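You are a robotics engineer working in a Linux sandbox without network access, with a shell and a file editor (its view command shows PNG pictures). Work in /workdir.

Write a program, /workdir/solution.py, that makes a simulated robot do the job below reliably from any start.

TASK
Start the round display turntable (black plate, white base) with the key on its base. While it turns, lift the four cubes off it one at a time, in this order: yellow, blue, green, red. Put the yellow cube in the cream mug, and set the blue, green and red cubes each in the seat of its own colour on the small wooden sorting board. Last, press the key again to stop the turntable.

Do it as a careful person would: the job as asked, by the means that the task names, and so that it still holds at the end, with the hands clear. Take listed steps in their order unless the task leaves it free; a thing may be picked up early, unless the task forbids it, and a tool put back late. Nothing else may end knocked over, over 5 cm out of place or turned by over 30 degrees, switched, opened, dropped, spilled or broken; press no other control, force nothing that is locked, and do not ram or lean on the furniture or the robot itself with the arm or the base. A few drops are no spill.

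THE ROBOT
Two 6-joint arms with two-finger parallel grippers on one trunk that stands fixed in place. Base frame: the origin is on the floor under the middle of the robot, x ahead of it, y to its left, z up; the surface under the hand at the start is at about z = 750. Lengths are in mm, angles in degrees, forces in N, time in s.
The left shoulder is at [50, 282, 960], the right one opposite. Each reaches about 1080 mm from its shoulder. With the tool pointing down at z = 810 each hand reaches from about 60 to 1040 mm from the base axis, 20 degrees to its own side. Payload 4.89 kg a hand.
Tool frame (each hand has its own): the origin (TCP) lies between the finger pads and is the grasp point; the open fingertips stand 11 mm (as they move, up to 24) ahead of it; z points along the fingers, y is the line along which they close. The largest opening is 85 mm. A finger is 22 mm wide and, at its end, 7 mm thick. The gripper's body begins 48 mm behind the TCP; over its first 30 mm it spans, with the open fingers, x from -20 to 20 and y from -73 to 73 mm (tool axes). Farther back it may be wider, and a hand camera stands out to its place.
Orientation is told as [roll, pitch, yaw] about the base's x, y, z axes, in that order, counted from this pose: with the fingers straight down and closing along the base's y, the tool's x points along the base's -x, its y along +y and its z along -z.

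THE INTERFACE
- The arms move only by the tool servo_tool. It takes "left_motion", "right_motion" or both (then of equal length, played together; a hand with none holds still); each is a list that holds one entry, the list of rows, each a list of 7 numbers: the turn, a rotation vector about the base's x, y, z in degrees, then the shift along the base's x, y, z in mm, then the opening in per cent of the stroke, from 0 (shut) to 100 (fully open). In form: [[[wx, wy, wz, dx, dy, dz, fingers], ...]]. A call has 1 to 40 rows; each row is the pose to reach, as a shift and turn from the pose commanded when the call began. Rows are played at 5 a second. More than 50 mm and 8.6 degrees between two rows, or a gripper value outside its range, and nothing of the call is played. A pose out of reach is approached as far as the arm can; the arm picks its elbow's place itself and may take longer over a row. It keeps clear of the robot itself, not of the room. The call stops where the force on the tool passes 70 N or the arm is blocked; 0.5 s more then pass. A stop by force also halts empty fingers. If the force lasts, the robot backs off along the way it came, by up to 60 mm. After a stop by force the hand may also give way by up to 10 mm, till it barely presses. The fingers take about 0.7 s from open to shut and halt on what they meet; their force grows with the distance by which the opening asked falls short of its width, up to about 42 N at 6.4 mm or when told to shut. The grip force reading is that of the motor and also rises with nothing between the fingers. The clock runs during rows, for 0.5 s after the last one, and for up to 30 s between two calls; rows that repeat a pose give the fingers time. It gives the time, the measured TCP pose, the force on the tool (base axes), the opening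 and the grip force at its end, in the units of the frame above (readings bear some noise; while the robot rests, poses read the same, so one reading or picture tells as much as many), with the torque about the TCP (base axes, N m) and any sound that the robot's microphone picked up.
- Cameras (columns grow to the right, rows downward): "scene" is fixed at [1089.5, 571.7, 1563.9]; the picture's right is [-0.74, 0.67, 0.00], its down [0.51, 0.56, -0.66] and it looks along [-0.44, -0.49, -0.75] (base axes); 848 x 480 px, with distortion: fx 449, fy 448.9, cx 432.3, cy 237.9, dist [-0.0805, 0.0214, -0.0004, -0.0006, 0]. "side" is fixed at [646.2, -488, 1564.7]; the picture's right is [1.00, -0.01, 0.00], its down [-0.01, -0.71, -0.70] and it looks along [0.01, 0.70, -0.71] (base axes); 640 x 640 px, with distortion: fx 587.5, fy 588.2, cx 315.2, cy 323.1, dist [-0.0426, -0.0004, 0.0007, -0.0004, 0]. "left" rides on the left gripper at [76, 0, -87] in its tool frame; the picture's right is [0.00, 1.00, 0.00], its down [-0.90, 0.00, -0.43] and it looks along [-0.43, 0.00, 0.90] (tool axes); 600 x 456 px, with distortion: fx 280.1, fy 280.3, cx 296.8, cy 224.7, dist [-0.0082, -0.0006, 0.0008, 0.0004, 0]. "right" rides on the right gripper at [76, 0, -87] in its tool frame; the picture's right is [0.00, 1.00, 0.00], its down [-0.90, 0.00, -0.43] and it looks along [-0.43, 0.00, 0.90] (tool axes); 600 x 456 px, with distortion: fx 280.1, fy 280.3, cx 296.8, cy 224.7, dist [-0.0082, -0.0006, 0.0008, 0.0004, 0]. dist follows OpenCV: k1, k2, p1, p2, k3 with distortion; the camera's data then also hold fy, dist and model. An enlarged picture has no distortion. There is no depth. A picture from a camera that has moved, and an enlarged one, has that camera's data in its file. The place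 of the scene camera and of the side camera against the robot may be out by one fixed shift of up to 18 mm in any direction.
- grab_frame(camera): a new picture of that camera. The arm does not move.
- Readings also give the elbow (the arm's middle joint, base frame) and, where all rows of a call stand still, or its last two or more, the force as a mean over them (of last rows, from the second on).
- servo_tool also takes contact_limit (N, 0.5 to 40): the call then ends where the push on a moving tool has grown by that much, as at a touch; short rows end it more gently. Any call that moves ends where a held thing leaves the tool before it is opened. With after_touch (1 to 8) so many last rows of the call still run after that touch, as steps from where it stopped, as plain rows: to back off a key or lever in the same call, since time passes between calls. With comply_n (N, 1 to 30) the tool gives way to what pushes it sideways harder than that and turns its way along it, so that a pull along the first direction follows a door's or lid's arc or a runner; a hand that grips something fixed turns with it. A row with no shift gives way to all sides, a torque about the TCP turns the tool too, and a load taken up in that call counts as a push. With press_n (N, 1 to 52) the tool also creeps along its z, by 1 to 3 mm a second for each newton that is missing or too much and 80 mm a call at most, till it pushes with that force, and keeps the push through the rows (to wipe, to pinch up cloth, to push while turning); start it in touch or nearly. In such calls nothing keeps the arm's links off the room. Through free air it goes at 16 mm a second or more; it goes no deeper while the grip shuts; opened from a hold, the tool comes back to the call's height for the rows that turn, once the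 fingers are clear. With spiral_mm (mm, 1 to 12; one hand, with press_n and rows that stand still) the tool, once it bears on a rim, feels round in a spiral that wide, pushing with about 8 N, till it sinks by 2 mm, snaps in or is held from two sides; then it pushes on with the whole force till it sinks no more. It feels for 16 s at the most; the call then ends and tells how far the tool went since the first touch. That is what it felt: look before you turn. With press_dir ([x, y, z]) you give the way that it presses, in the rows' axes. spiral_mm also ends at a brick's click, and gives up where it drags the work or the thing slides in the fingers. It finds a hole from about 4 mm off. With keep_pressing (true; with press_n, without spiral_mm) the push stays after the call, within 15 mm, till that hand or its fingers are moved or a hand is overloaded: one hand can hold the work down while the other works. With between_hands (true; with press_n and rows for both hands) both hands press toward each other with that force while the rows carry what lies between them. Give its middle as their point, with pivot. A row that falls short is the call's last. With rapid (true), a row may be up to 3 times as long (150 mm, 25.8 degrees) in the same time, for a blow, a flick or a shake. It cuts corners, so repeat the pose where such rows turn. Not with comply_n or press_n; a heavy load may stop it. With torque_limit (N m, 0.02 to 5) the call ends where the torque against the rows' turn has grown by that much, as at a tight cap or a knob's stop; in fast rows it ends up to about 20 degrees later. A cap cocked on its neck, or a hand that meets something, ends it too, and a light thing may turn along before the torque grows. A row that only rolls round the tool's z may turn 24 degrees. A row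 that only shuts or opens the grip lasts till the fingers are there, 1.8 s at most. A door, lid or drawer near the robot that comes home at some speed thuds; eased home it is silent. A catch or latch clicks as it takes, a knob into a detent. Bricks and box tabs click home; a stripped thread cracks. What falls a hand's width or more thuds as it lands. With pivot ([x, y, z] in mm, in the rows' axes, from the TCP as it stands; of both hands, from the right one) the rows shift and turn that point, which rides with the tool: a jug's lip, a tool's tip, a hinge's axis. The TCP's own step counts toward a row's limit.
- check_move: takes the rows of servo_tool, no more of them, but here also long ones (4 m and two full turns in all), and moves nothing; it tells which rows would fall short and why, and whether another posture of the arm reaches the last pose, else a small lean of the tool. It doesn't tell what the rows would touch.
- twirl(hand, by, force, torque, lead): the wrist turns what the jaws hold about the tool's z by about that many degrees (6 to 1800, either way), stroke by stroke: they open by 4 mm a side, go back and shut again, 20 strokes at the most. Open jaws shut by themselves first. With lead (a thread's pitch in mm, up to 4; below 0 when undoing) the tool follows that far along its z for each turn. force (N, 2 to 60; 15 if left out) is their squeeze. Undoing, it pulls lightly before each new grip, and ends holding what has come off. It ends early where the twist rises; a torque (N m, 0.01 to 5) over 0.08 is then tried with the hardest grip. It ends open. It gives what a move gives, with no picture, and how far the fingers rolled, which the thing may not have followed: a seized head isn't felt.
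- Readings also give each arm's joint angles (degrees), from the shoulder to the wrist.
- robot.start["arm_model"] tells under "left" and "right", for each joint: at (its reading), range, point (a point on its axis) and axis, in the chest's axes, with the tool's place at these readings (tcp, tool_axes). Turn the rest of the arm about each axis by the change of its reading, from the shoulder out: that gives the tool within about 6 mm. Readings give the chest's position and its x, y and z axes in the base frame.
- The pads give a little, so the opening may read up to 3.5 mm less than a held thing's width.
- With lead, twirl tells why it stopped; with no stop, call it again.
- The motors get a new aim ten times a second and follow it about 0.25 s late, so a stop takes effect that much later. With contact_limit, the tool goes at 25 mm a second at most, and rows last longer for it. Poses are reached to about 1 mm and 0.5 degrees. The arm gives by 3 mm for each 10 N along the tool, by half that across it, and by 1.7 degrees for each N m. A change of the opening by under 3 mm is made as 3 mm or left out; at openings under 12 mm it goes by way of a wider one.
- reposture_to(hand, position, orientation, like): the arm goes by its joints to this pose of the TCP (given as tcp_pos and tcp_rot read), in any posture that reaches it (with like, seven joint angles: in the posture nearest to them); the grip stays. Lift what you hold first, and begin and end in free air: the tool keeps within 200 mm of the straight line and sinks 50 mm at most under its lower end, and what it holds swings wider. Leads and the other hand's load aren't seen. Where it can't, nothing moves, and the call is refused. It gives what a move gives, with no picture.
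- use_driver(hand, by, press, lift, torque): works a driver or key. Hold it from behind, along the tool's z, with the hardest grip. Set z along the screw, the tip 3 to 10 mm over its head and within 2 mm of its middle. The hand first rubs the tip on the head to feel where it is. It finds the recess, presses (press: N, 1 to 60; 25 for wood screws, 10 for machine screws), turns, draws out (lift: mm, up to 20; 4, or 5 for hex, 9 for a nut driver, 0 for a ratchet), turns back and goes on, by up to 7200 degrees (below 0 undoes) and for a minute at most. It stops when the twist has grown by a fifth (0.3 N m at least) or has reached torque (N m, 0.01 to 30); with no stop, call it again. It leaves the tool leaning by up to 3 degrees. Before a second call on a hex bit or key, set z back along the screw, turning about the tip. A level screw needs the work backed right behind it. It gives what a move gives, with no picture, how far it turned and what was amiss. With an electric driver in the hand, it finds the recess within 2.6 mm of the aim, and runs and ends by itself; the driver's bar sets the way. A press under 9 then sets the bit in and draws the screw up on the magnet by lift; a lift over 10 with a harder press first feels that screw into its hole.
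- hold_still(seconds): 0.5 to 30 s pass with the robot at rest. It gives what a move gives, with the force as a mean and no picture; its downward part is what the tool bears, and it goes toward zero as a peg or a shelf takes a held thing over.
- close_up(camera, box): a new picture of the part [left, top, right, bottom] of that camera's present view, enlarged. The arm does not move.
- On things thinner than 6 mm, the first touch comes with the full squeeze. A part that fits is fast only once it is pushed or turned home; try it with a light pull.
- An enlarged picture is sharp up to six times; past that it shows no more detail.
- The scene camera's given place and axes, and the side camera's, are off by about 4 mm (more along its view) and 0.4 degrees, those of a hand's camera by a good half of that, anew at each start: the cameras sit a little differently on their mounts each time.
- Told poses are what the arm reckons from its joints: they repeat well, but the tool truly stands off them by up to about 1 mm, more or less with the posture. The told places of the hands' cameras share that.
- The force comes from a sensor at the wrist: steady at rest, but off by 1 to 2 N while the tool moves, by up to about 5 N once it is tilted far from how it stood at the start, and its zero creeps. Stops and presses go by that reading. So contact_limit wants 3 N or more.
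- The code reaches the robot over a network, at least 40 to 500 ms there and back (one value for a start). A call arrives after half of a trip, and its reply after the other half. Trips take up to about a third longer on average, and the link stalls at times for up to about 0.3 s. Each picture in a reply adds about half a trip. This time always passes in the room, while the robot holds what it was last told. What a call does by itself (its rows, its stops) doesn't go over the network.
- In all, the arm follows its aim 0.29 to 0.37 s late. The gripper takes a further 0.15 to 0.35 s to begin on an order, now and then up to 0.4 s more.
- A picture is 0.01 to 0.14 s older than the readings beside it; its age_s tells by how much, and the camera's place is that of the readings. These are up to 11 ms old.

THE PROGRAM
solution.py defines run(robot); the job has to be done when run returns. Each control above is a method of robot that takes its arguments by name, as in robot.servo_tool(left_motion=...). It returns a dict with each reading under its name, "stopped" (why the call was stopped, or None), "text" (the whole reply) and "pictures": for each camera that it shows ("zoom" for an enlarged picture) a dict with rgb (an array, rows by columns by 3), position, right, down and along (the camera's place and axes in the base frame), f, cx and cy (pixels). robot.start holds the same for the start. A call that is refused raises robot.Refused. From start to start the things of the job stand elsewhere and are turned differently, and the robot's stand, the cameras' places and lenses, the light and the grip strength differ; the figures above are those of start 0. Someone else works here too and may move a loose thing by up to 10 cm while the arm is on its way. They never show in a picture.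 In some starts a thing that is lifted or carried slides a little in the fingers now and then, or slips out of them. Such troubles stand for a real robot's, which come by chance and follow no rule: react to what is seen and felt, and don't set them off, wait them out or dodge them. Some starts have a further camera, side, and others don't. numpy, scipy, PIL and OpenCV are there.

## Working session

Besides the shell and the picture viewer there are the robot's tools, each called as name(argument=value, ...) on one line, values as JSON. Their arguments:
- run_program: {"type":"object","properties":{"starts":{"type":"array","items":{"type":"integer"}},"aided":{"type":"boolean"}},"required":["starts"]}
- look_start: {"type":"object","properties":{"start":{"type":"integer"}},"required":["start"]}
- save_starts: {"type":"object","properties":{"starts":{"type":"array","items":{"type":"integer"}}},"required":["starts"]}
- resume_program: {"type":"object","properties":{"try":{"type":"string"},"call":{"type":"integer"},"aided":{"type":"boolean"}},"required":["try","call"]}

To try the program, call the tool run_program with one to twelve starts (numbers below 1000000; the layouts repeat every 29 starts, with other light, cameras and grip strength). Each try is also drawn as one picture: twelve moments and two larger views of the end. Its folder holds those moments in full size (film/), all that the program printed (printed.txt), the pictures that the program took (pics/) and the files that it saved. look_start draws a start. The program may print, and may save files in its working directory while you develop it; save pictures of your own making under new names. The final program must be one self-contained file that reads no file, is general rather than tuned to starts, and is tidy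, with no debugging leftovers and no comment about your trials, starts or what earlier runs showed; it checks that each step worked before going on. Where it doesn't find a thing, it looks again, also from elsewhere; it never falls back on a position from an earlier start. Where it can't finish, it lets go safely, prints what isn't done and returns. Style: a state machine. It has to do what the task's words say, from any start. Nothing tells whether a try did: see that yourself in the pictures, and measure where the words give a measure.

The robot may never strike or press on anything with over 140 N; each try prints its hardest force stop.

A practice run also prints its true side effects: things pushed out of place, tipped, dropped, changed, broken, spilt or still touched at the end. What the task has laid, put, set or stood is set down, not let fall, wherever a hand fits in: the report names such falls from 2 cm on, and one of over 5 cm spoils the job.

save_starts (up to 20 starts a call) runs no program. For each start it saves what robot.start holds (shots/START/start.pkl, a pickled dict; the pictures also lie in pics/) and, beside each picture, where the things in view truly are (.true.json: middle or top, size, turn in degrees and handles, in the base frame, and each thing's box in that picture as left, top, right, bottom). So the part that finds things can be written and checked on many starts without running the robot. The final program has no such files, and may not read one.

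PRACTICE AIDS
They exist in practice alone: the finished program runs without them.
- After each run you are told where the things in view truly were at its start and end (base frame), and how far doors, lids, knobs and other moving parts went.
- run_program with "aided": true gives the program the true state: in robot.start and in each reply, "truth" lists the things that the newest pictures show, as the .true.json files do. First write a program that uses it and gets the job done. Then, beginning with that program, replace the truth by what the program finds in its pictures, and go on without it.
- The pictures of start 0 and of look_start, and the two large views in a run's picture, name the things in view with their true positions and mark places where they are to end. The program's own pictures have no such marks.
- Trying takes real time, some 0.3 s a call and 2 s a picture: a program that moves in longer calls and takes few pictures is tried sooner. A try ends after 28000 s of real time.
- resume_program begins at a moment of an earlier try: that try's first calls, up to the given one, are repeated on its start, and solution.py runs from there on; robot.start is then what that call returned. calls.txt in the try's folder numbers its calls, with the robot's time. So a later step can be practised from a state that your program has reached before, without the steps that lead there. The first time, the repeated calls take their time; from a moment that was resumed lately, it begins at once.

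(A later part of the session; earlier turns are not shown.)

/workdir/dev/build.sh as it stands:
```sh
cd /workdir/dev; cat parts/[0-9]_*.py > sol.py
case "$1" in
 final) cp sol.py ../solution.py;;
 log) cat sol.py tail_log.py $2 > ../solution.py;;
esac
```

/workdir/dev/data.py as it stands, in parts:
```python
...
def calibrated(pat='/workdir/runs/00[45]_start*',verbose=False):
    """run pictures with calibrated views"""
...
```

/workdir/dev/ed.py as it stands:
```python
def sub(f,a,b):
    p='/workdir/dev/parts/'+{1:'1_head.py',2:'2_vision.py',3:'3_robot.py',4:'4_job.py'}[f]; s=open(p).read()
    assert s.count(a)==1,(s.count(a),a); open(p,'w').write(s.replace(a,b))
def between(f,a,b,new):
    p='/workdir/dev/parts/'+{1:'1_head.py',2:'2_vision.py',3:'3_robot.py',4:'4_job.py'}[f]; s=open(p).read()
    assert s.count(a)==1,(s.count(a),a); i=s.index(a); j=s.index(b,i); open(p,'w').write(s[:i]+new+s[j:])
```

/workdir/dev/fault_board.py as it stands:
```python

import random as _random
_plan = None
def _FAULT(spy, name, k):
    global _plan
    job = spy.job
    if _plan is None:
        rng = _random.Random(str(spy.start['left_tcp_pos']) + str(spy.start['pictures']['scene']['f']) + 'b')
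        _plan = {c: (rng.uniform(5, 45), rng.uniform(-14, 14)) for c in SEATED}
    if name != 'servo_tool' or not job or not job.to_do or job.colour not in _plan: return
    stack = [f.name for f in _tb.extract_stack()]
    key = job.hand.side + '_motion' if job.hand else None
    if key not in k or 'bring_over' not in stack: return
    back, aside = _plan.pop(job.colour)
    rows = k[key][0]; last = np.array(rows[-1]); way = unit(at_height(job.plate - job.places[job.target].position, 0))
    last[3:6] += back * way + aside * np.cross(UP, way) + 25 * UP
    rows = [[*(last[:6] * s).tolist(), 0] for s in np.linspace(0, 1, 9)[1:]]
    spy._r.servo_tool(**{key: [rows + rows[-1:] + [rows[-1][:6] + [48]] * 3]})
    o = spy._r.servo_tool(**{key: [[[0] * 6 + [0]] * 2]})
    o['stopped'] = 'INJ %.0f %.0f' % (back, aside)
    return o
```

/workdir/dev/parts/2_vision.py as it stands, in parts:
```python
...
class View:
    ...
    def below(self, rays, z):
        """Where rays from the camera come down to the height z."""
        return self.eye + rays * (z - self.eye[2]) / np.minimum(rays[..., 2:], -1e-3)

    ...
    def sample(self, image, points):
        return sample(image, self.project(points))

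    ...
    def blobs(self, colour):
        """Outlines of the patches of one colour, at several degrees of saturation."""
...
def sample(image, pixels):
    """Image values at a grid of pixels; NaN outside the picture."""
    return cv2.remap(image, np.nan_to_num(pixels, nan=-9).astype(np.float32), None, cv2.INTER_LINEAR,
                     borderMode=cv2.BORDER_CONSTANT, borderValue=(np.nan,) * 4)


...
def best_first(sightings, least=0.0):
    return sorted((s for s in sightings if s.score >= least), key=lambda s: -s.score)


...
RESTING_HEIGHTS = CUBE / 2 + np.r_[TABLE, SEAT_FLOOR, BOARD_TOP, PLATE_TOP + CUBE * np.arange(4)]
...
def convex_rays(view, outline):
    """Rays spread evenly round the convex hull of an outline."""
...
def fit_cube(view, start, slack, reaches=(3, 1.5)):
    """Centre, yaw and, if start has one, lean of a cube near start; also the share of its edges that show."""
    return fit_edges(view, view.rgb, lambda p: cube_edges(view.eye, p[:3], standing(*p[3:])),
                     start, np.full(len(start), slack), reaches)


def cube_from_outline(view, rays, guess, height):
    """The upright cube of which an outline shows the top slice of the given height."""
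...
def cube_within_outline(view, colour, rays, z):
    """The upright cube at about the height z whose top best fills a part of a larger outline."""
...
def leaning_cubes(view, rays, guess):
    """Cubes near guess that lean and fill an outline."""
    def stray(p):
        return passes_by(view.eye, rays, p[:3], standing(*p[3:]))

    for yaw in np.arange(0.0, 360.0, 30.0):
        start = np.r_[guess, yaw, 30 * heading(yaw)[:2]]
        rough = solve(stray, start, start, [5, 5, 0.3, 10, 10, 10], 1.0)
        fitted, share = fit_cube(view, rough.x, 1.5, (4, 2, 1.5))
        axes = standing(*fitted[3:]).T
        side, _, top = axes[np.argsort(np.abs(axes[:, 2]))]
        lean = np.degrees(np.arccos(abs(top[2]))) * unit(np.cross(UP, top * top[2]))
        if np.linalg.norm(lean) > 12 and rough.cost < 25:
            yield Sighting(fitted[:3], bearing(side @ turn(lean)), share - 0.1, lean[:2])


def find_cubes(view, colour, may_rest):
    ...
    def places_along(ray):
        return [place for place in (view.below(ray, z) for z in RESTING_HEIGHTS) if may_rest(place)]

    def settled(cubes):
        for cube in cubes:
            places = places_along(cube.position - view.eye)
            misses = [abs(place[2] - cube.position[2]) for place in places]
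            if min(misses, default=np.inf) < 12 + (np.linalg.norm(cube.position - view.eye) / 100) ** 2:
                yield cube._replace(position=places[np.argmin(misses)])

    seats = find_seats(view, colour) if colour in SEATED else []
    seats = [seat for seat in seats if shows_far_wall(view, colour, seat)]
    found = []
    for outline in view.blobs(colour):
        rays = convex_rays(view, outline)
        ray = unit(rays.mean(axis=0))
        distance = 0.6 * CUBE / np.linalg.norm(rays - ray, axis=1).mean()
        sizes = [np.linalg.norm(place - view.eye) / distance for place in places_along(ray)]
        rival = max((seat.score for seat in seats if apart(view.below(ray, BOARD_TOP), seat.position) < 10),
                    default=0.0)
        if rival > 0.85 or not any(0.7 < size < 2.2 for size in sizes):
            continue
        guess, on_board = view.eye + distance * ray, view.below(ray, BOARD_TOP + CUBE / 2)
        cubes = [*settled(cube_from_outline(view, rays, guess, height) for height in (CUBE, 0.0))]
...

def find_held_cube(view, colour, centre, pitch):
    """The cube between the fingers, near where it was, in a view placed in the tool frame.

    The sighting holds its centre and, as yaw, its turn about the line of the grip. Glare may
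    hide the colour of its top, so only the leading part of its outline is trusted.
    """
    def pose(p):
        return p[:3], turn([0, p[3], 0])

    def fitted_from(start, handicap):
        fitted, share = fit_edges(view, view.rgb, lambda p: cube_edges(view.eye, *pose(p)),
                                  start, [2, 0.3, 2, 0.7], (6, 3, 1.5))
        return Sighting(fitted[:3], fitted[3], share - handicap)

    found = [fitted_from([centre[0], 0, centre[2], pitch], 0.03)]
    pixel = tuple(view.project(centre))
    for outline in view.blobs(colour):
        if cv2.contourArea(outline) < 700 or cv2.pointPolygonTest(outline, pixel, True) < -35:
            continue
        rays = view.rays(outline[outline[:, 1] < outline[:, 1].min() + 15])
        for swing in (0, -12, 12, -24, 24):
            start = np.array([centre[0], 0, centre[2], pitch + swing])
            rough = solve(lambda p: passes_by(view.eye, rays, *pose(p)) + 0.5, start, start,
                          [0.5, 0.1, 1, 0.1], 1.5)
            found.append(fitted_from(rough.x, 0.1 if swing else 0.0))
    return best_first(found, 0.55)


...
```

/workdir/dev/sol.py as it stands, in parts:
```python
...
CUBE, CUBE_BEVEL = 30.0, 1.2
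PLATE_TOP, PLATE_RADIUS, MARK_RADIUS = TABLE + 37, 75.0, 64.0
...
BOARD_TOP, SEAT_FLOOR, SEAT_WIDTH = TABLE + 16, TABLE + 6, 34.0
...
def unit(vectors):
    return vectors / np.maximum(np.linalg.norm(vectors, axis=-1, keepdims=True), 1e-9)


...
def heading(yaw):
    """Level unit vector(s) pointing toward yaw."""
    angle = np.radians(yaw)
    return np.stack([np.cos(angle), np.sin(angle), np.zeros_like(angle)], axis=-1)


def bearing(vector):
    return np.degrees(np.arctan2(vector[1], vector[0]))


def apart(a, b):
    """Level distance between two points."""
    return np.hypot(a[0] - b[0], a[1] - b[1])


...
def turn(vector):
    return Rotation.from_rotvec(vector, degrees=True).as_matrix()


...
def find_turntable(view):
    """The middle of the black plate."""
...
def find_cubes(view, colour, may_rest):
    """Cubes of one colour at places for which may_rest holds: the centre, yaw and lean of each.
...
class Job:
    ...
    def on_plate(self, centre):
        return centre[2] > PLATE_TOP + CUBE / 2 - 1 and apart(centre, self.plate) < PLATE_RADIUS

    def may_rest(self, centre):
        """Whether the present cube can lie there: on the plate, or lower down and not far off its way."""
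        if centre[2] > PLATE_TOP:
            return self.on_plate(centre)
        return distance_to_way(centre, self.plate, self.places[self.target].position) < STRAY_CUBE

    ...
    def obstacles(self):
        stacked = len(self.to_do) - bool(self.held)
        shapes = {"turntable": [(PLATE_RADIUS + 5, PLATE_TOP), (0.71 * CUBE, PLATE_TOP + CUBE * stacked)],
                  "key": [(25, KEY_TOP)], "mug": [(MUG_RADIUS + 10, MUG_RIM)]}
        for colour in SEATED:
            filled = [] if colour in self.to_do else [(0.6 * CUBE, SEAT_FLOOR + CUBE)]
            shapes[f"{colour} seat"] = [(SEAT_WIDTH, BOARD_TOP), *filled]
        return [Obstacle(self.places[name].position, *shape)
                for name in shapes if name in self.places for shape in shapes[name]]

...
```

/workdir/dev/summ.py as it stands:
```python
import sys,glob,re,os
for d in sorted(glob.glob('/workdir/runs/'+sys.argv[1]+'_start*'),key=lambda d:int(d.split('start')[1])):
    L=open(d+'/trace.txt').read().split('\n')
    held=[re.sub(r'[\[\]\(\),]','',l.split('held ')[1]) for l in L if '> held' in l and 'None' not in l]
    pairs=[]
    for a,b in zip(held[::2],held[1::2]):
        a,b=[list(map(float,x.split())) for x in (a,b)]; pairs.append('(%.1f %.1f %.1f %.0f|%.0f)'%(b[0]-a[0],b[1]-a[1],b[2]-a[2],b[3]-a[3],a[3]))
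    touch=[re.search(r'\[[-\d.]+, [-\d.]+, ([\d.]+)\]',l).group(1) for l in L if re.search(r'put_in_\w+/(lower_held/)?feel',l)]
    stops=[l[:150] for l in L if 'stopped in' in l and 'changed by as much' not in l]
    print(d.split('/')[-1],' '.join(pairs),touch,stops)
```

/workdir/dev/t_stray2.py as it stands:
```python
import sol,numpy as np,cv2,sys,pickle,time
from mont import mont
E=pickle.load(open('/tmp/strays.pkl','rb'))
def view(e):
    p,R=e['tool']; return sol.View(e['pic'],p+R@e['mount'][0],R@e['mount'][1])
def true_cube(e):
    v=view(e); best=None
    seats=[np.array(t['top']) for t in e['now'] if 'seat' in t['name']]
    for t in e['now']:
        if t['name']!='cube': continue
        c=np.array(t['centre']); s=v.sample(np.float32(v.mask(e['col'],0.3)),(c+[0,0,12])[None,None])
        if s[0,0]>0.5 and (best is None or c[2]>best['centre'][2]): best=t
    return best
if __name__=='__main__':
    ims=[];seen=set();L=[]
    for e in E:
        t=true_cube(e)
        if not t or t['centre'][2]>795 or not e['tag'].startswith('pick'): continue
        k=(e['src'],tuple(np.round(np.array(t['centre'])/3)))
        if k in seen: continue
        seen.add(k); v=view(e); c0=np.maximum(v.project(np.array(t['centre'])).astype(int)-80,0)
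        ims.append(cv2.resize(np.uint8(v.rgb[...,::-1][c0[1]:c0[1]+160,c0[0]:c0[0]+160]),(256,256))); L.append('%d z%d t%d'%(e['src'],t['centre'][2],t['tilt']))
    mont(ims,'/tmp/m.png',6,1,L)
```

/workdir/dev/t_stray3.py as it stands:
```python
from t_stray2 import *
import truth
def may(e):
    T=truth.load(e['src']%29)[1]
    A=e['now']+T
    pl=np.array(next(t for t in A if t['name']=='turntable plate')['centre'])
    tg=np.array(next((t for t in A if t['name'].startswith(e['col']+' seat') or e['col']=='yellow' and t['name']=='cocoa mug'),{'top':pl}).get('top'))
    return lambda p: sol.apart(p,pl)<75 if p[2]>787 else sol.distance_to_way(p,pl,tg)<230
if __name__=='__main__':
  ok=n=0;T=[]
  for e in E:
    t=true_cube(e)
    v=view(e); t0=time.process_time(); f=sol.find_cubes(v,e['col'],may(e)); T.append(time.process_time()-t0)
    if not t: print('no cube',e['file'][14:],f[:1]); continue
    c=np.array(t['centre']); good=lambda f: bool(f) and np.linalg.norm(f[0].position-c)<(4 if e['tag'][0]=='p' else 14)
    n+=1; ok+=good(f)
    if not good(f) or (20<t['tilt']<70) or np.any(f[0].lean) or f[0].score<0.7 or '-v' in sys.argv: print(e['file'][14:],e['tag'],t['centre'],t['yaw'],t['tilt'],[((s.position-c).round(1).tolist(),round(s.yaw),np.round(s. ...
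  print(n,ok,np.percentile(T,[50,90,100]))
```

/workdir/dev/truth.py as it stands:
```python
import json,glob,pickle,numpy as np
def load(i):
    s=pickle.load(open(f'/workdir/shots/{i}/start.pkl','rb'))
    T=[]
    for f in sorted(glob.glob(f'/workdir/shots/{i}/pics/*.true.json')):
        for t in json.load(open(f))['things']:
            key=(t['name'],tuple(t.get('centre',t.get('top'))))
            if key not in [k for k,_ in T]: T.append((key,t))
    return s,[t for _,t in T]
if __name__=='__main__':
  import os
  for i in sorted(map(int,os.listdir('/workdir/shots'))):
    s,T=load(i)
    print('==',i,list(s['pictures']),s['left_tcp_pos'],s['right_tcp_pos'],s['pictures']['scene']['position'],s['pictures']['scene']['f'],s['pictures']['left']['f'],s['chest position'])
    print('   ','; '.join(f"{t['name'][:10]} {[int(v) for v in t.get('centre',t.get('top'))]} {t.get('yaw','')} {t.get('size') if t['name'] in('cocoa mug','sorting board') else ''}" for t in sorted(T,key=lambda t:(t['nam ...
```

```bash
cd /workdir/dev; python - <<'E'
from ed import *
sub(2,'fit_cube(view, rough.x, 1.5, (4, 2, 1.5))','fit_cube(view, rough.x, 4.0, (4, 2, 1.5))')
sub(2,'''    for yaw in np.arange(0.0, 360.0, 30.0):
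        start = np.r_[guess''','''    for yaw in np.arange(0.0, 360.0, 45.0):
        start = np.r_[guess''')
sub(2,'bearing(side @ turn(lean)), share - 0.1,','bearing(side @ turn(lean)), share - 0.15,')
between(2,'''    found = []
    for outline in view.blobs(colour):
        rays = convex_rays(view, outline)
        ray = unit''','\n\ndef find_held_cube','''    found, patches = [], []
    for outline in view.blobs(colour):
        rays = convex_rays(view, outline)
        ray = unit(rays.mean(axis=0))
        distance = 0.6 * CUBE / np.linalg.norm(rays - ray, axis=1).mean()
        sizes = [np.linalg.norm(place - view.eye) / distance for place in places_along(ray)]
        rival = max((seat.score for seat in seats if apart(view.below(ray, BOARD_TOP), seat.position) < 10),
                    default=0.0)
        if rival < 0.85 and any(0.7 < size < 2.2 for size in sizes):
            guess = view.eye + distance * ray
            found += best_first(settled(cube_from_outline(view, rays, guess, h) for h in (CUBE, 0.0)), rival)
            patches.append((rays, view.below(ray, BOARD_TOP + CUBE / 2), rival))
    for rays, on_board, rival in patches:
        if may_rest(on_board) and not best_first(found, 0.85):
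            cubes = [cube_within_outline(view, colour, rays, z) for z in RESTING_HEIGHTS[[0, 2]]]
            found += best_first(settled([*cubes, *leaning_cubes(view, rays, on_board)]), rival)
    return best_first(found, 0.55)
''')
sub(4,'''        if centre[2] > PLATE_TOP:
            return self.on_plate(centre)
''','''        if centre[2] > PLATE_TOP or apart(centre, self.plate) < PLATE_RADIUS:
            return self.on_plate(centre)
''')
E
sh build.sh; sed -i "s/sol.apart(p,pl)<75 if p\[2\]>787 else/(sol.apart(p,pl)<75 and p[2]>787) if p[2]>787 or sol.apart(p,pl)<75 else/" t_stray3.py; python t_stray3.py
```

```text
014_start14/pics/117_left.png search:green [471.0, -16.0, 780.0] -125.0 33 [([0.5, -0.0, 1.0], 50, [1.0, -30.0], 0.85), ([2.8, -3.3, -9.0], -130, [-0.0, -29.0], 0.71)]
014_start14/pics/120_left.png pick:green [471.0, -16.0, 780.0] -125.0 33 [([-0.2, 0.3, 1.0], 50, [2.0, -31.0], 0.72), ([-0.2, 0.3, 1.0], -130, [1.0, -31.0], 0.72)]
014_start14/pics/132_left.png pick:green [471.0, -17.0, 780.0] -123.0 32 [([-0.4, 0.7, 1.0], -37, [6.0, -33.0], 0.85), ([-0.4, 0.7, 1.0], -37, [6.0, -33.0], 0.85)]
014_start14/pics/144_left.png pick:green [471.0, -17.0, 780.0] -120.0 31 [([-0.7, 1.2, 1.0], 55, [3.0, -31.0], 0.72), ([-0.7, 1.2, 1.0], -125, [3.0, -30.0], 0.72)]
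014_start14/pics/155_left.png pick:green [471.0, -17.0, 780.0] -120.0 31 [([-0.5, 0.5, 1.0], -35, [6.0, -32.0], 0.85), ([-0.5, 0.5, 1.0], -35, [6.0, -32.0], 0.83)]
014_start14/pics/166_left.png pick:green [471.0, -17.0, 780.0] -118.0 31 [([-1.0, 0.2, 1.0], 57, [3.0, -30.0], 0.77), ([-0.5, -0.2, 1.0], 57, [3.0, -32.0], 0.71)]
014_start14/pics/177_left.png pick:green [471.0, -17.0, 780.0] -118.0 31 [([-6.7, 1.8, 1.0], 52, [0.0, 0.0], 0.73), ([-0.5, 0.0, 1.0], 58, [6.0, -31.0], 0.71)]
014_start14/pics/189_left.png pick:green [471.0, -17.0, 780.0] -117.0 30 [([-0.9, 0.2, 1.0], 59, [5.0, -30.0], 0.78), ([1.1, -8.1, -15.0], 52, [0.0, 0.0], 0.74)]
014_start14/pics/193_left.png pick:green [471.0, -17.0, 780.0] -117.0 30 [([0.1, 0.0, 1.0], 149, [8.0, -31.0], 0.85), ([0.1, -0.0, 1.0], -31, [8.0, -31.0], 0.85)]
014_start14/pics/240_left.png search:red [525.0, 32.0, 781.0] 45.0 0 [([5.1, -3.6, -16.0], 45, [0.0, 0.0], 0.94)]
014_start6/pics/144_right.png search:green [482.0, -321.0, 781.0] -46.0 0 [([-0.3, 0.0, 0.0], 42, [0.0, 0.0], 0.69), ([-0.3, 0.1, 0.0], 42, [0.0, 0.0], 0.67)]
014_start6/pics/166_right.png search:green [482.0, -321.0, 781.0] -46.0 0 [([0.5, -0.5, 0.0], 42, [0.0, 0.0], 0.67), ([0.5, -0.4, 0.0], 43, [0.0, 0.0], 0.67)]
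014_start6/pics/231_right.png search:green [482.0, -321.0, 781.0] -46.0 0 [([-0.2, -0.1, 0.0], 42, [0.0, 0.0], 0.64), ([-0.3, -0.1, 0.0], 42, [0.0, 0.0], 0.64)]
no cube 014_start6/pics/288_right.png []
no cube 014_start6/pics/292_right.png []
158 156 [2.57987363 4.18214897 7.57071535]
```

```bash
cd /workdir/dev; cat > t_reg.py <<'E'
import sol,sol_v2,numpy as np,time,sys,re
from data import *
n=0;T=[];S=[]
for e in calibrated('/workdir/runs/'+sys.argv[1]):
    tag,_,col=e['tag'].partition(':')
    if tag!='pick': continue
    v=e['view']; pl=sol.find_turntable(v)[0].position
    may=lambda p:(sol.apart(p,pl)<75 and p[2]>787) if p[2]>787 or sol.apart(p,pl)<75 else sol.apart(p,pl)<420
    t0=time.process_time(); f=sol.find_cubes(v,col,may); T.append(time.process_time()-t0); g=sol_v2.find_cubes(v,col); n+=1
    S.append(f[0].score if f else 0)
    if not f or np.linalg.norm(f[0].position-g[0].position)>0.1: print(e['file'],f[:1],g[:1])
print(n,np.percentile(T,[50,90,100]).round(2),np.percentile(S,[0,10,50]).round(2))
E
python t_reg.py '01[13]_start*'; python t_reg.py '009_start*'; sh build.sh log fault_board.py
```

```text
80 [0.43 0.7  0.98] [0.82 0.86 0.93]
48 [0.5  0.97 4.28] [0.74 0.87 0.94]
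```

run_program(starts=[1,14,21,6,23,27], aided=true)

```text
start 1: the program ran to its end; ended at 330 s after 153 calls; force stops 0; side effects: none; picture: runs/015_start1/film.png
truly, at the start (base frame, mm): turntable key middle [781.0, 209.0, 772.0], slid to -0.0 (shut 0.0, open 2.0); cube middle [849.0, 141.0, 892.0], turned -135.0 degrees; cocoa mug top [1027.0, 330.0, 757.0], turned -80.0 degrees; cube middle [849.0, 141.0, 862.0], turned -135.0 degrees; blue seat of the sorting board top [626.0, -39.0, 756.0], turned -135.0 degrees; cube middle [849.0, 141.0, 832.0], turned -135.0 degrees; green seat of the sorting board top [665.0, 0.0, 756.0], turned -135.0 degrees; cube middle [849.0, 141.0, 802.0], turned -135.0 degrees; red seat of the sorting board top [704.0, 39.0, 756.0], turned -135.0 degrees; sorting board middle [665.0, 0.0, 758.0], turned -135.0 degrees; barrel plug middle [765.0, -295.0, 755.0], turned 63.0 degrees
truly, at the end (base frame, mm): turntable key middle [781.0, 209.0, 772.0], slid to -0.0 (shut 0.0, open 2.0); cube middle [1036.0, 329.0, 772.0], turned 171.0 degrees; cocoa mug top [1027.0, 330.0, 757.0], turned -80.0 degrees; cube middle [626.0, -39.0, 771.0], turned 135.0 degrees; blue seat of the sorting board top [626.0, -39.0, 756.0], turned -135.0 degrees; cube middle [664.0, 1.0, 771.0], turned 44.0 degrees; green seat of the sorting board top [665.0, 0.0, 756.0], turned -135.0 degrees; cube middle [703.0, 39.0, 771.0], turned -136.0 degrees; red seat of the sorting board top [704.0, 39.0, 756.0], turned -135.0 degrees
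truly, parts that move: turntable key slides from 0 (shut) to 2 (open) mm: -0 at the start, -0 to -0 on the way, -0 at the end; turntable plate turns from 0 (shut) to 360 (open) degrees: 0 at the start, 0 to 6712.5 on the way, 6712.5 at the end; read key slides from 0 (shut) to 2 (open) mm: -0 at the start, -0 to -0 on the way, -0 at the end
The yellow cube is in the mug.
PLACE: INJ 24 4
The blue cube has slipped out of the fingers.
The blue cube is not seen in the blue seat.
The blue cube is in the blue seat.
PLACE: INJ 12 -10
The green cube has slipped out of the fingers.
The green cube is not seen in the green seat.
The green cube is in the green seat.
PLACE: INJ 6 -4
The red cube has slipped out of the fingers.
The red cube is not seen in the red seat.
The red cube is in the red seat.
The job is done.

start 14: the program ran to its end; ended at 327 s after 153 calls; force stops 0; side effects: none; picture: runs/015_start14/film.png
truly, at the start (base frame, mm): turntable key middle [588.0, 190.0, 772.0], slid to -0.0 (shut 0.0, open 2.0); cube middle [655.0, 122.0, 892.0], turned -135.0 degrees; cocoa mug top [937.0, 149.0, 757.0], turned -86.0 degrees; cube middle [655.0, 122.0, 862.0], turned -135.0 degrees; blue seat of the sorting board top [433.0, -58.0, 756.0], turned -135.0 degrees; cube middle [655.0, 122.0, 832.0], turned -135.0 degrees; green seat of the sorting board top [472.0, -19.0, 756.0], turned -135.0 degrees; cube middle [655.0, 122.0, 802.0], turned -135.0 degrees; red seat of the sorting board top [511.0, 20.0, 756.0], turned -135.0 degrees; sorting board middle [472.0, -19.0, 758.0], turned -135.0 degrees; turntable plate middle [655.0, 122.0, 784.0], turned to -0.0 degrees (shut 0.0, open 360.0)
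truly, at the end (base frame, mm): turntable key middle [588.0, 190.0, 772.0], slid to -0.0 (shut 0.0, open 2.0); cube middle [936.0, 139.0, 772.0], turned 178.0 degrees; cube middle [433.0, -58.0, 771.0], turned -135.0 degrees; blue seat of the sorting board top [433.0, -58.0, 756.0], turned -135.0 degrees; cube middle [471.0, -19.0, 771.0], turned 45.0 degrees; green seat of the sorting board top [472.0, -19.0, 756.0], turned -135.0 degrees; cube middle [510.0, 20.0, 771.0], turned -135.0 degrees; red seat of the sorting board top [511.0, 20.0, 756.0], turned -135.0 degrees
truly, parts that move: turntable key slides from 0 (shut) to 2 (open) mm: -0 at the start, -0 to -0 on the way, -0 at the end; turntable plate turns from 0 (shut) to 360 (open) degrees: -0 at the start, -0 to 6569 on the way, 6569 at the end; read key slides from 0 (shut) to 2 (open) mm: -0 at the start, -0 to -0 on the way, -0 at the end
The yellow cube is in the mug.
PLACE: INJ 14 11
The blue cube has slipped out of the fingers.
The blue cube is not seen in the blue seat.
The blue cube is in the blue seat.
PLACE: INJ 9 -2
The green cube has slipped out of the fingers.
The green cube is not seen in the green seat.
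The green cube is in the green seat.
PLACE: INJ 19 2
The red cube has slipped out of the fingers.
The red cube is not seen in the red seat.
The red cube is in the red seat.
The job is done.

start 21: the program ran to its end; ended at 363 s after 154 calls; force stops 0; side effects: none; picture: runs/015_start21/film.png
truly, at the start (base frame, mm): turntable key middle [696.0, 54.0, 772.0], slid to -0.0 (shut 0.0, open 2.0); cube middle [764.0, -14.0, 892.0], turned -135.0 degrees; cocoa mug top [1003.0, 246.0, 757.0], turned -90.0 degrees; cube middle [764.0, -14.0, 862.0], turned -135.0 degrees; blue seat of the sorting board top [541.0, -194.0, 756.0], turned -135.0 degrees; cube middle [764.0, -14.0, 832.0], turned -135.0 degrees; green seat of the sorting board top [580.0, -155.0, 756.0], turned -135.0 degrees; cube middle [764.0, -14.0, 802.0], turned -135.0 degrees; red seat of the sorting board top [619.0, -117.0, 756.0], turned -135.0 degrees; sorting board middle [580.0, -155.0, 758.0], turned -135.0 degrees; barrel plug middle [800.0, -331.0, 755.0], turned 63.0 degrees; turntable plate middle [764.0, -14.0, 784.0], turned to 0.0 degrees (shut 0.0, open 360.0); ferrite bead middle [856.0, -353.0, 756.0], turned 65.0 degrees; display turntable middle [752.0, -3.0, 765.0], turned -135.0 degrees
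truly, at the end (base frame, mm): turntable key middle [696.0, 54.0, 772.0], slid to -0.0 (shut 0.0, open 2.0); cube middle [1015.0, 241.0, 772.0], turned 72.0 degrees; cocoa mug top [1003.0, 246.0, 757.0], turned -90.0 degrees; cube middle [540.0, -193.0, 771.0], turned 135.0 degrees; blue seat of the sorting board top [541.0, -194.0, 756.0], turned -135.0 degrees; cube middle [579.0, -155.0, 771.0], turned 135.0 degrees; green seat of the sorting board top [580.0, -155.0, 756.0], turned -135.0 degrees; cube middle [618.0, -115.0, 771.0], turned 135.0 degrees; red seat of the sorting board top [619.0, -117.0, 756.0], turned -135.0 degrees
truly, parts that move: turntable key slides from 0 (shut) to 2 (open) mm: -0 at the start, -0 to -0 on the way, -0 at the end; turntable plate turns from 0 (shut) to 360 (open) degrees: 0 at the start, 0 to 7462.2 on the way, 7462.2 at the end; read key slides from 0 (shut) to 2 (open) mm: -0 at the start, -0 to -0 on the way, -0 at the end
The yellow cube is in the mug.
PLACE: INJ 26 12
The blue cube has slipped out of the fingers.
The blue cube is not seen in the blue seat.
The blue cube is in the blue seat.
PLACE: INJ 13 -7
The green cube has slipped out of the fingers.
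The green cube is not seen in the green seat.
The green cube is in the green seat.
PLACE: INJ 24 -6
The red cube has slipped out of the fingers.
The red cube is not seen in the red seat.
The red cube is in the red seat.
The job is done.

start 6: the program ran to its end; ended at 347 s after 153 calls; force stops 0; side effects: none; picture: runs/015_start6/film.png
truly, at the start (base frame, mm): turntable key middle [583.0, -130.0, 772.0], slid to -0.0 (shut 0.0, open 2.0); cube middle [651.0, -198.0, 892.0], turned -135.0 degrees; cube middle [651.0, -198.0, 862.0], turned -135.0 degrees; blue seat of the sorting board top [428.0, -378.0, 756.0], turned -135.0 degrees; cube middle [651.0, -198.0, 832.0], turned -135.0 degrees; green seat of the sorting board top [467.0, -339.0, 756.0], turned -135.0 degrees; cube middle [651.0, -198.0, 802.0], turned -135.0 degrees; red seat of the sorting board top [506.0, -300.0, 756.0], turned -135.0 degrees; turntable plate middle [651.0, -198.0, 784.0], turned to 0.0 degrees (shut 0.0, open 360.0); display turntable middle [639.0, -187.0, 765.0], turned -135.0 degrees; sorting board middle [467.0, -339.0, 758.0], turned -135.0 degrees; barrel plug middle [765.0, -437.0, 755.0], turned 63.0 degrees
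truly, at the end (base frame, mm): turntable key middle [583.0, -130.0, 772.0], slid to -0.0 (shut 0.0, open 2.0); cube middle [854.0, -254.0, 772.0], turned -147.0 degrees; cube middle [428.0, -376.0, 771.0], turned -23.0 degrees; blue seat of the sorting board top [427.0, -376.0, 756.0], turned -133.0 degrees; cube middle [465.0, -335.0, 771.0], turned -133.0 degrees; green seat of the sorting board top [465.0, -335.0, 756.0], turned -133.0 degrees; cube middle [503.0, -295.0, 771.0], turned 158.0 degrees; red seat of the sorting board top [502.0, -295.0, 756.0], turned -133.0 degrees
truly, parts that move: turntable key slides from 0 (shut) to 2 (open) mm: -0 at the start, -0 to -0 on the way, -0 at the end; turntable plate turns from 0 (shut) to 360 (open) degrees: 0 at the start, 0 to 6998.6 on the way, 6998.6 at the end; read key slides from 0 (shut) to 2 (open) mm: -0 at the start, -0 to -0 on the way, -0 at the end
The yellow cube is in the mug.
PLACE: INJ 18 7
The blue cube has slipped out of the fingers.
The blue cube is not seen in the blue seat.
The blue cube is in the blue seat.
PLACE: INJ 24 6
The green cube has slipped out of the fingers.
The green cube is not seen in the green seat.
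The green cube is in the green seat.
PLACE: INJ 44 14
The red cube has slipped out of the fingers.
The red cube is not seen in the red seat.
The red cube is in the red seat.
The job is done.

start 23: the program ran to its end; ended at 330 s after 153 calls; force stops 0; side effects: none; picture: runs/015_start23/film.png
truly, at the start (base frame, mm): turntable key middle [604.0, -38.0, 772.0], slid to -0.0 (shut 0.0, open 2.0); cube middle [672.0, -106.0, 892.0], turned -135.0 degrees; cocoa mug top [976.0, -21.0, 757.0], turned -154.0 degrees; cube middle [672.0, -106.0, 862.0], turned -135.0 degrees; blue seat of the sorting board top [449.0, -286.0, 756.0], turned -135.0 degrees; cube middle [672.0, -106.0, 832.0], turned -135.0 degrees; green seat of the sorting board top [488.0, -247.0, 756.0], turned -135.0 degrees; cube middle [672.0, -106.0, 802.0], turned -135.0 degrees; red seat of the sorting board top [527.0, -209.0, 756.0], turned -135.0 degrees; bauble middle [974.0, -483.0, 1032.0], turned -105.0 degrees; barrel plug middle [730.0, -402.0, 755.0], turned 63.0 degrees; ferrite bead middle [785.0, -423.0, 756.0], turned 65.0 degrees; bauble middle [1029.0, -476.0, 1188.0], turned -112.0 degrees; bauble middle [1051.0, -400.0, 1110.0], turned -137.0 degrees; bauble middle [1062.0, -359.0, 1032.0], turned -146.0 degrees; pine cone ornament middle [1017.0, -465.0, 878.0], turned -114.0 degrees
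truly, at the end (base frame, mm): turntable key middle [604.0, -38.0, 772.0], slid to -0.0 (shut 0.0, open 2.0); cube middle [982.0, -17.0, 772.0], turned -157.0 degrees; cocoa mug top [976.0, -21.0, 757.0], turned -154.0 degrees; cube middle [450.0, -287.0, 771.0], turned -45.0 degrees; blue seat of the sorting board top [449.0, -286.0, 756.0], turned -135.0 degrees; cube middle [488.0, -247.0, 771.0], turned 135.0 degrees; green seat of the sorting board top [488.0, -247.0, 756.0], turned -135.0 degrees; cube middle [527.0, -208.0, 771.0], turned 143.0 degrees; red seat of the sorting board top [527.0, -209.0, 756.0], turned -135.0 degrees
truly, parts that move: turntable key slides from 0 (shut) to 2 (open) mm: -0 at the start, -0 to -0 on the way, -0 at the end; turntable plate turns from 0 (shut) to 360 (open) degrees: 0 at the start, 0 to 6736.5 on the way, 6736.5 at the end; read key slides from 0 (shut) to 2 (open) mm: -0 at the start, -0 to -0 on the way, -0 at the end
The yellow cube is in the mug.
PLACE: INJ 32 3
The blue cube has slipped out of the fingers.
The blue cube is not seen in the blue seat.
The blue cube is in the blue seat.
PLACE: INJ 12 -6
The green cube has slipped out of the fingers.
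The green cube is not seen in the green seat.
The green cube is in the green seat.
PLACE: INJ 39 -8
The red cube has slipped out of the fingers.
The red cube is not seen in the red seat.
The red cube is in the red seat.
The job is done.

start 27: the program ran to its end; ended at 320 s after 154 calls; force stops 0; side effects: none; picture: runs/015_start27/film.png
truly, at the start (base frame, mm): turntable key middle [650.0, 57.0, 772.0], slid to -0.0 (shut 0.0, open 2.0); cube middle [718.0, -10.0, 892.0], turned -135.0 degrees; cocoa mug top [941.0, 165.0, 757.0], turned -173.0 degrees; cube middle [718.0, -10.0, 862.0], turned -135.0 degrees; blue seat of the sorting board top [495.0, -191.0, 756.0], turned -135.0 degrees; cube middle [718.0, -10.0, 832.0], turned -135.0 degrees; green seat of the sorting board top [534.0, -152.0, 756.0], turned -135.0 degrees; cube middle [718.0, -10.0, 802.0], turned -135.0 degrees; red seat of the sorting board top [573.0, -113.0, 756.0], turned -135.0 degrees; turntable plate middle [718.0, -10.0, 784.0], turned to 0.0 degrees (shut 0.0, open 360.0); sorting board middle [534.0, -152.0, 758.0], turned -135.0 degrees; display turntable middle [706.0, 1.0, 765.0], turned -135.0 degrees; mug middle [923.0, 163.0, 797.0], turned -173.0 degrees
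truly, at the end (base frame, mm): turntable key middle [650.0, 57.0, 772.0], slid to -0.0 (shut 0.0, open 2.0); cube middle [946.0, 163.0, 772.0], turned -14.0 degrees; cocoa mug top [941.0, 165.0, 757.0], turned -173.0 degrees; cube middle [495.0, -190.0, 771.0], turned -45.0 degrees; blue seat of the sorting board top [495.0, -191.0, 756.0], turned -135.0 degrees; cube middle [534.0, -152.0, 771.0], turned -45.0 degrees; green seat of the sorting board top [534.0, -152.0, 756.0], turned -135.0 degrees; cube middle [573.0, -113.0, 771.0], turned 135.0 degrees; red seat of the sorting board top [573.0, -113.0, 756.0], turned -135.0 degrees
truly, parts that move: turntable key slides from 0 (shut) to 2 (open) mm: -0 at the start, -0 to -0 on the way, -0 at the end; turntable plate turns from 0 (shut) to 360 (open) degrees: 0 at the start, 0 to 6508.5 on the way, 6508.5 at the end; read key slides from 0 (shut) to 2 (open) mm: -0 at the start, -0 to -0 on the way, -0 at the end
The yellow cube is in the mug.
PLACE: INJ 41 9
The blue cube has slipped out of the fingers.
The blue cube is not seen in the blue seat.
The blue cube is in the blue seat.
PLACE: INJ 33 11
The green cube has slipped out of the fingers.
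The green cube is not seen in the green seat.
The green cube is in the green seat.
PLACE: INJ 31 -11
The red cube has slipped out of the fingers.
The red cube is not seen in the red seat.
The red cube is in the red seat.
The job is done.
```

```bash
cd /workdir/dev; python - <<'E'
import pickle
log=pickle.load(open('/workdir/runs/015_start6/log.pkl','rb')); was=None
for i,e in enumerate(log):
    T=e['reply'].get('truth') or []
    b=[t for t in T if t['name']=='green seat of the sorting board']
    if b and (b[0]['top'],b[0]['yaw'])!=was: was=(b[0]['top'],b[0]['yaw']); print(i,e['tag'],was,[(t['centre'],t['yaw'],t['tilt']) for t in T if t['name']=='cube' and t['centre'][2]<790])
E
python summ.py 015 | cut -c1-260
```

```text
0 start ([467.0, -339.0, 756.0], -135.0) []
125 pick/take:red ([465.0, -335.0, 756.0], -133.0) [([854.0, -254.0, 772.0], -147.0, 0), ([428.0, -376.0, 771.0], -133.0, 90), ([465.0, -335.0, 771.0], -133.0, 0)]
015_start1 (2.3 -0.1 -0.9 0|21) (0.1 -0.2 0.8 0|0) (-0.9 -0.1 1.1 0|0) (-0.7 -0.1 0.7 0|0) (-1.2 -0.0 0.6 0|0) (-0.0 -0.0 0.7 0|0) (-1.3 0.0 1.0 0|0) ['831.0', '792.1', '791.8', '792.0'] []
015_start6 (0.1 -0.0 0.3 0|0) (-0.2 -0.1 0.0 0|0) (-0.1 -0.0 0.0 0|0) (-0.3 -0.2 -0.4 0|0) (-1.2 -0.2 1.4 0|0) (-0.9 0.1 1.1 0|0) (-0.0 0.1 3.5 0|0) ['827.2', '791.4', '792.0', '795.0'] []
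015_start14 (-1.4 0.1 1.2 0|9) (-0.7 0.1 1.0 0|0) (-0.4 -0.0 1.0 0|0) (0.1 0.1 0.3 0|0) (-1.7 0.0 1.2 0|0) (-0.9 0.2 0.8 0|0) (-0.3 0.0 1.4 0|0) ['829.4', '791.9', '791.5', '792.4'] []
015_start21 (-0.6 0.1 0.8 0|24) (-1.2 0.1 0.4 0|0) (-1.6 -0.1 1.9 0|0) (-1.7 -0.2 0.8 0|0) (-1.6 -0.2 1.9 0|0) (-1.5 -0.0 0.6 0|0) (-1.4 -0.2 1.3 0|0) ['832.6', '792.1', '792.2', '791.6'] []
015_start23 (0.2 0.1 2.4 0|27) (0.1 -0.1 0.3 0|0) (0.6 -0.1 -0.4 0|0) (1.4 -0.8 -2.2 0|0) (-0.5 -0.1 0.1 0|0) (-0.6 -0.1 -0.4 0|0) (0.3 -0.1 -0.5 0|0) ['834.8', '791.8', '791.7', '792.0'] []
015_start27 (1.1 0.2 -0.5 0|9) (-0.3 0.0 -0.3 0|0) (-0.8 -0.0 0.7 0|0) (0.1 -0.1 -0.6 0|0) (-1.1 -0.2 0.6 0|0) (-0.4 -0.0 0.2 0|0) (-0.5 -0.1 0.0 0|0) ['829.2', '791.8', '794.4', '791.8'] []
```

```bash
cd /workdir/dev; grep -n ":red\|> " ../runs/015_start6/trace.txt | sed -n '/place.*:red/,$p' | head -32 | cut -c1-200; python - <<'E'
import pickle
log=pickle.load(open('/workdir/runs/015_start6/log.pkl','rb')); was=None
for i,e in list(enumerate(log))[113:127]:
    T=e['reply'].get('truth') or []
    print(i,e['tag'],[(t['centre'],t['yaw'],t['tilt']) for t in T if t['name']=='cube' and t['centre'][2]<830 and 480<t['centre'][0]<700],[t['top'] for t in T if t['name'].startswith('red')])
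E
```

```text
168:109 servo_tool place:red 263.7 right [527.7, -277.9, 859.3] [0.1, 0.2, 45.0] F [0.3, 0.6, 0.8] gap 30.0  []
169:        > held ([0.0, 0.0, 21.0], 0.0)
170:110 grab_frame place:red
171:111 servo_tool place/put_in_seat:red 271.4 right [533.2, -264.8, 853.1] [-0.1, -0.2, 45.0] F [0.2, 0.4, 0.7] gap 0.0 INJ 44 14 []
172:        > red seat ([505.5, -300.5, 756.0], 44.7, 1.0)
173:        > held ([-0.9, 0.1, 22.1], 0.0)
174:112 servo_tool check:red 272.9 right [514.0, -291.3, 826.8] [0.1, 0.2, 45.0] F [0.4, 0.3, 1.2] gap 0.0  []
175:        > red cube ([533.2, -264.8, 765.0], 0.0, 0.0)
176:        > held None
177:113 grab_frame check:red
178:114 servo_tool check:red 275.0 right [495.1, -310.4, 891.8] [0.1, 0.2, 45.0] F [-0.4, -0.2, 0.2] gap 0.0  []
179:115 grab_frame check:red
180:116 servo_tool search:red 277.5 right [501.3, -275.1, 1008.0] [0.2, -9.0, 17.9] F [0.1, -0.1, 0.5] gap 0.0  []
181:117 servo_tool search:red 280.1 right [501.3, -275.2, 1008.0] [0.2, -9.0, 17.9] F [0.4, -0.2, 0.3] gap 85.2  []
182:118 grab_frame search:red
183:119 servo_tool pick:red 283.4 right [494.9, -234.6, 861.5] [-0.1, -5.0, 45.7] F [-0.4, -0.1, 1.6] gap 85.2  []
184:        > red cube ([494.4, -235.2, 765.0], 45.5, 0.97)
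185:120 hold_still pick:red 284.7 right [494.9, -234.7, 861.6] [-0.1, -5.1, 45.6] F [-0.5, 0.0, 1.2] gap 85.2  []
186:121 grab_frame pick:red
187:122 hold_still pick:red 286.5 right [494.9, -234.7, 861.6] [-0.1, -5.1, 45.6] F [-0.5, 0.0, 1.4] gap 85.2  []
188:123 servo_tool pick/take:red 288.9 right [494.2, -235.8, 826.9] [0.0, 0.1, 45.1] F [0.5, 0.7, 0.8] gap 55.2  []
189:        > red cube ([493.5, -235.8, 765.0], 45.2, 0.98)
190:124 servo_tool pick/take/feel:red 290.8 right [494.1, -236.0, 811.5] [0.0, 0.1, 45.1] F [0.0, 0.3, 0.9] gap 55.2  []
191:125 servo_tool pick/take:red 296.0 right [493.3, -236.3, 815.6] [0.2, -0.2, 45.1] F [0.0, 0.2, 0.2] gap 30.0  []
192:126 servo_tool place:red 298.0 right [516.2, -289.3, 885.3] [0.1, -4.7, 44.5] F [0.3, 0.1, 0.6] gap 30.0  []
193:        > held ([0.0, 0.0, 21.0], 0.0)
194:127 grab_frame place:red
195:128 servo_tool place/put_in_seat:red 301.6 right [502.5, -295.0, 830.4] [-0.3, 0.1, 46.7] F [-0.2, 0.2, 0.8] gap 30.0  []
196:        > red seat ([502.1, -295.0, 756.0], 46.8, 1.0)
197:        > held ([-0.0, 0.1, 24.5], 0.0)
198:129 servo_tool place/put_in_seat/feel:red 305.1 right [502.9, -295.3, 795.0] [-0.3, 0.1, 46.7] F [0.2, -0.1, 2.0] gap 30.0 stopped in row 14 (right hand): the force on the tool changed by as much 
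199:130 servo_tool place/put_in_seat:red 307.3 right [502.9, -295.3, 795.0] [-0.3, 0.1, 46.7] F [-0.1, 0.1, 1.2] gap 42.8  []
113 check:red [([494.0, -235.0, 765.0], 45.0, 90)] [[506.0, -300.0, 756.0]]
114 check:red [([494.0, -235.0, 765.0], 45.0, 90)] [[506.0, -300.0, 756.0]]
115 check:red [([494.0, -235.0, 765.0], 45.0, 90)] [[506.0, -300.0, 756.0]]
116 search:red [([494.0, -235.0, 765.0], 45.0, 90)] [[506.0, -300.0, 756.0]]
117 search:red [([494.0, -235.0, 765.0], 45.0, 90)] [[506.0, -300.0, 756.0]]
118 search:red [([494.0, -235.0, 765.0], 45.0, 90)] [[506.0, -300.0, 756.0]]
119 pick:red [([494.0, -235.0, 765.0], 45.0, 90)] [[506.0, -300.0, 756.0]]
120 pick:red [([494.0, -235.0, 765.0], 45.0, 90)] [[506.0, -300.0, 756.0]]
121 pick:red [([494.0, -235.0, 765.0], 45.0, 90)] [[506.0, -300.0, 756.0]]
122 pick:red [([494.0, -235.0, 765.0], 45.0, 90)] [[506.0, -300.0, 756.0]]
123 pick/take:red [([494.0, -235.0, 765.0], 45.0, 90)] [[506.0, -300.0, 756.0]]
124 pick/take/feel:red [([494.0, -235.0, 765.0], 45.0, 90)] [[506.0, -300.0, 756.0]]
125 pick/take:red [([493.0, -236.0, 792.0], 107.0, 89)] [[502.0, -295.0, 756.0]]
126 place:red [] [[502.0, -295.0, 756.0]]
```

```bash
cd /workdir/dev; python - <<'E'
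from ed import *
sub(4,'[(SEAT_WIDTH, BOARD_TOP), *filled]','[(1.3 * SEAT_WIDTH, BOARD_TOP), *filled]')
E
cat > fault_move.py <<'E'

import random as _random
_rng = None
def _inject():
    plan = {}
    def rng(job):
        global _rng
        if _rng is None:
            _rng = _random.Random(str(job.robot.start['left_tcp_pos']) + str(job.robot.start['pictures']['scene']['f']) + 'SALT')
            early = [('start', 4), ('stop', 0), ('place', 4), ('place', _rng.choice([1, 2, 3])), ('pick', _rng.choice([1, 2, 3, 4]))]
            late = [('find_key_below', _rng.choice([0, 4])), ('take', _rng.choice([1, 2, 3, 4])), ('put_in_mug', 4), ('put_in_seat', _rng.choice([1, 2, 3])), ('check', _rng.choice([1,2,3,4]))]
            for k in _rng.sample(early, 3) + _rng.sample(late, 2): plan[k] = _rng.uniform(30, 100) * heading(_rng.uniform(0, 360))
    def shift(job, names, d):
        for n in list(job.places):
            if any(w in n for w in names): job.places[n] = job.places[n]._replace(position=job.places[n].position + d)
    def patch(name):
        orig = getattr(Job, name)
        def f(job, *a, **k):
            rng(job); d = plan.pop((name, len(job.to_do)), None)
            if d is None: return orig(job, *a, **k)
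            print('INJ', name, job.to_do[:1], d[:2].round())
            if name == 'find_key_below':
                key = orig(job); shift(job, ('turntable', 'key'), d); return job.places['key']
            if name in ('start', 'stop', 'pick', 'take'): shift(job, ('turntable', 'key', 'cube'), d)
            else: shift(job, ('mug',) if job.colour == 'yellow' else ('seat',), d)
            if name == 'take': a = (job.places[job.cube], a[1], a[2]._replace(centre=a[2].centre + d))
            if name == 'put_in_mug': a = (a[0] + d,)
            if name == 'put_in_seat': a = (job.places[job.target], a[1])
            return orig(job, *a, **k)
        f.__code__ = f.__code__.replace(co_name='inj'); setattr(Job, name, f)
    for n in ('start', 'stop', 'place', 'pick', 'find_key_below', 'take', 'put_in_mug', 'put_in_seat', 'check'): patch(n)
_inject()
E
sh build.sh log fault_move.py
```

```text
(no output)
```

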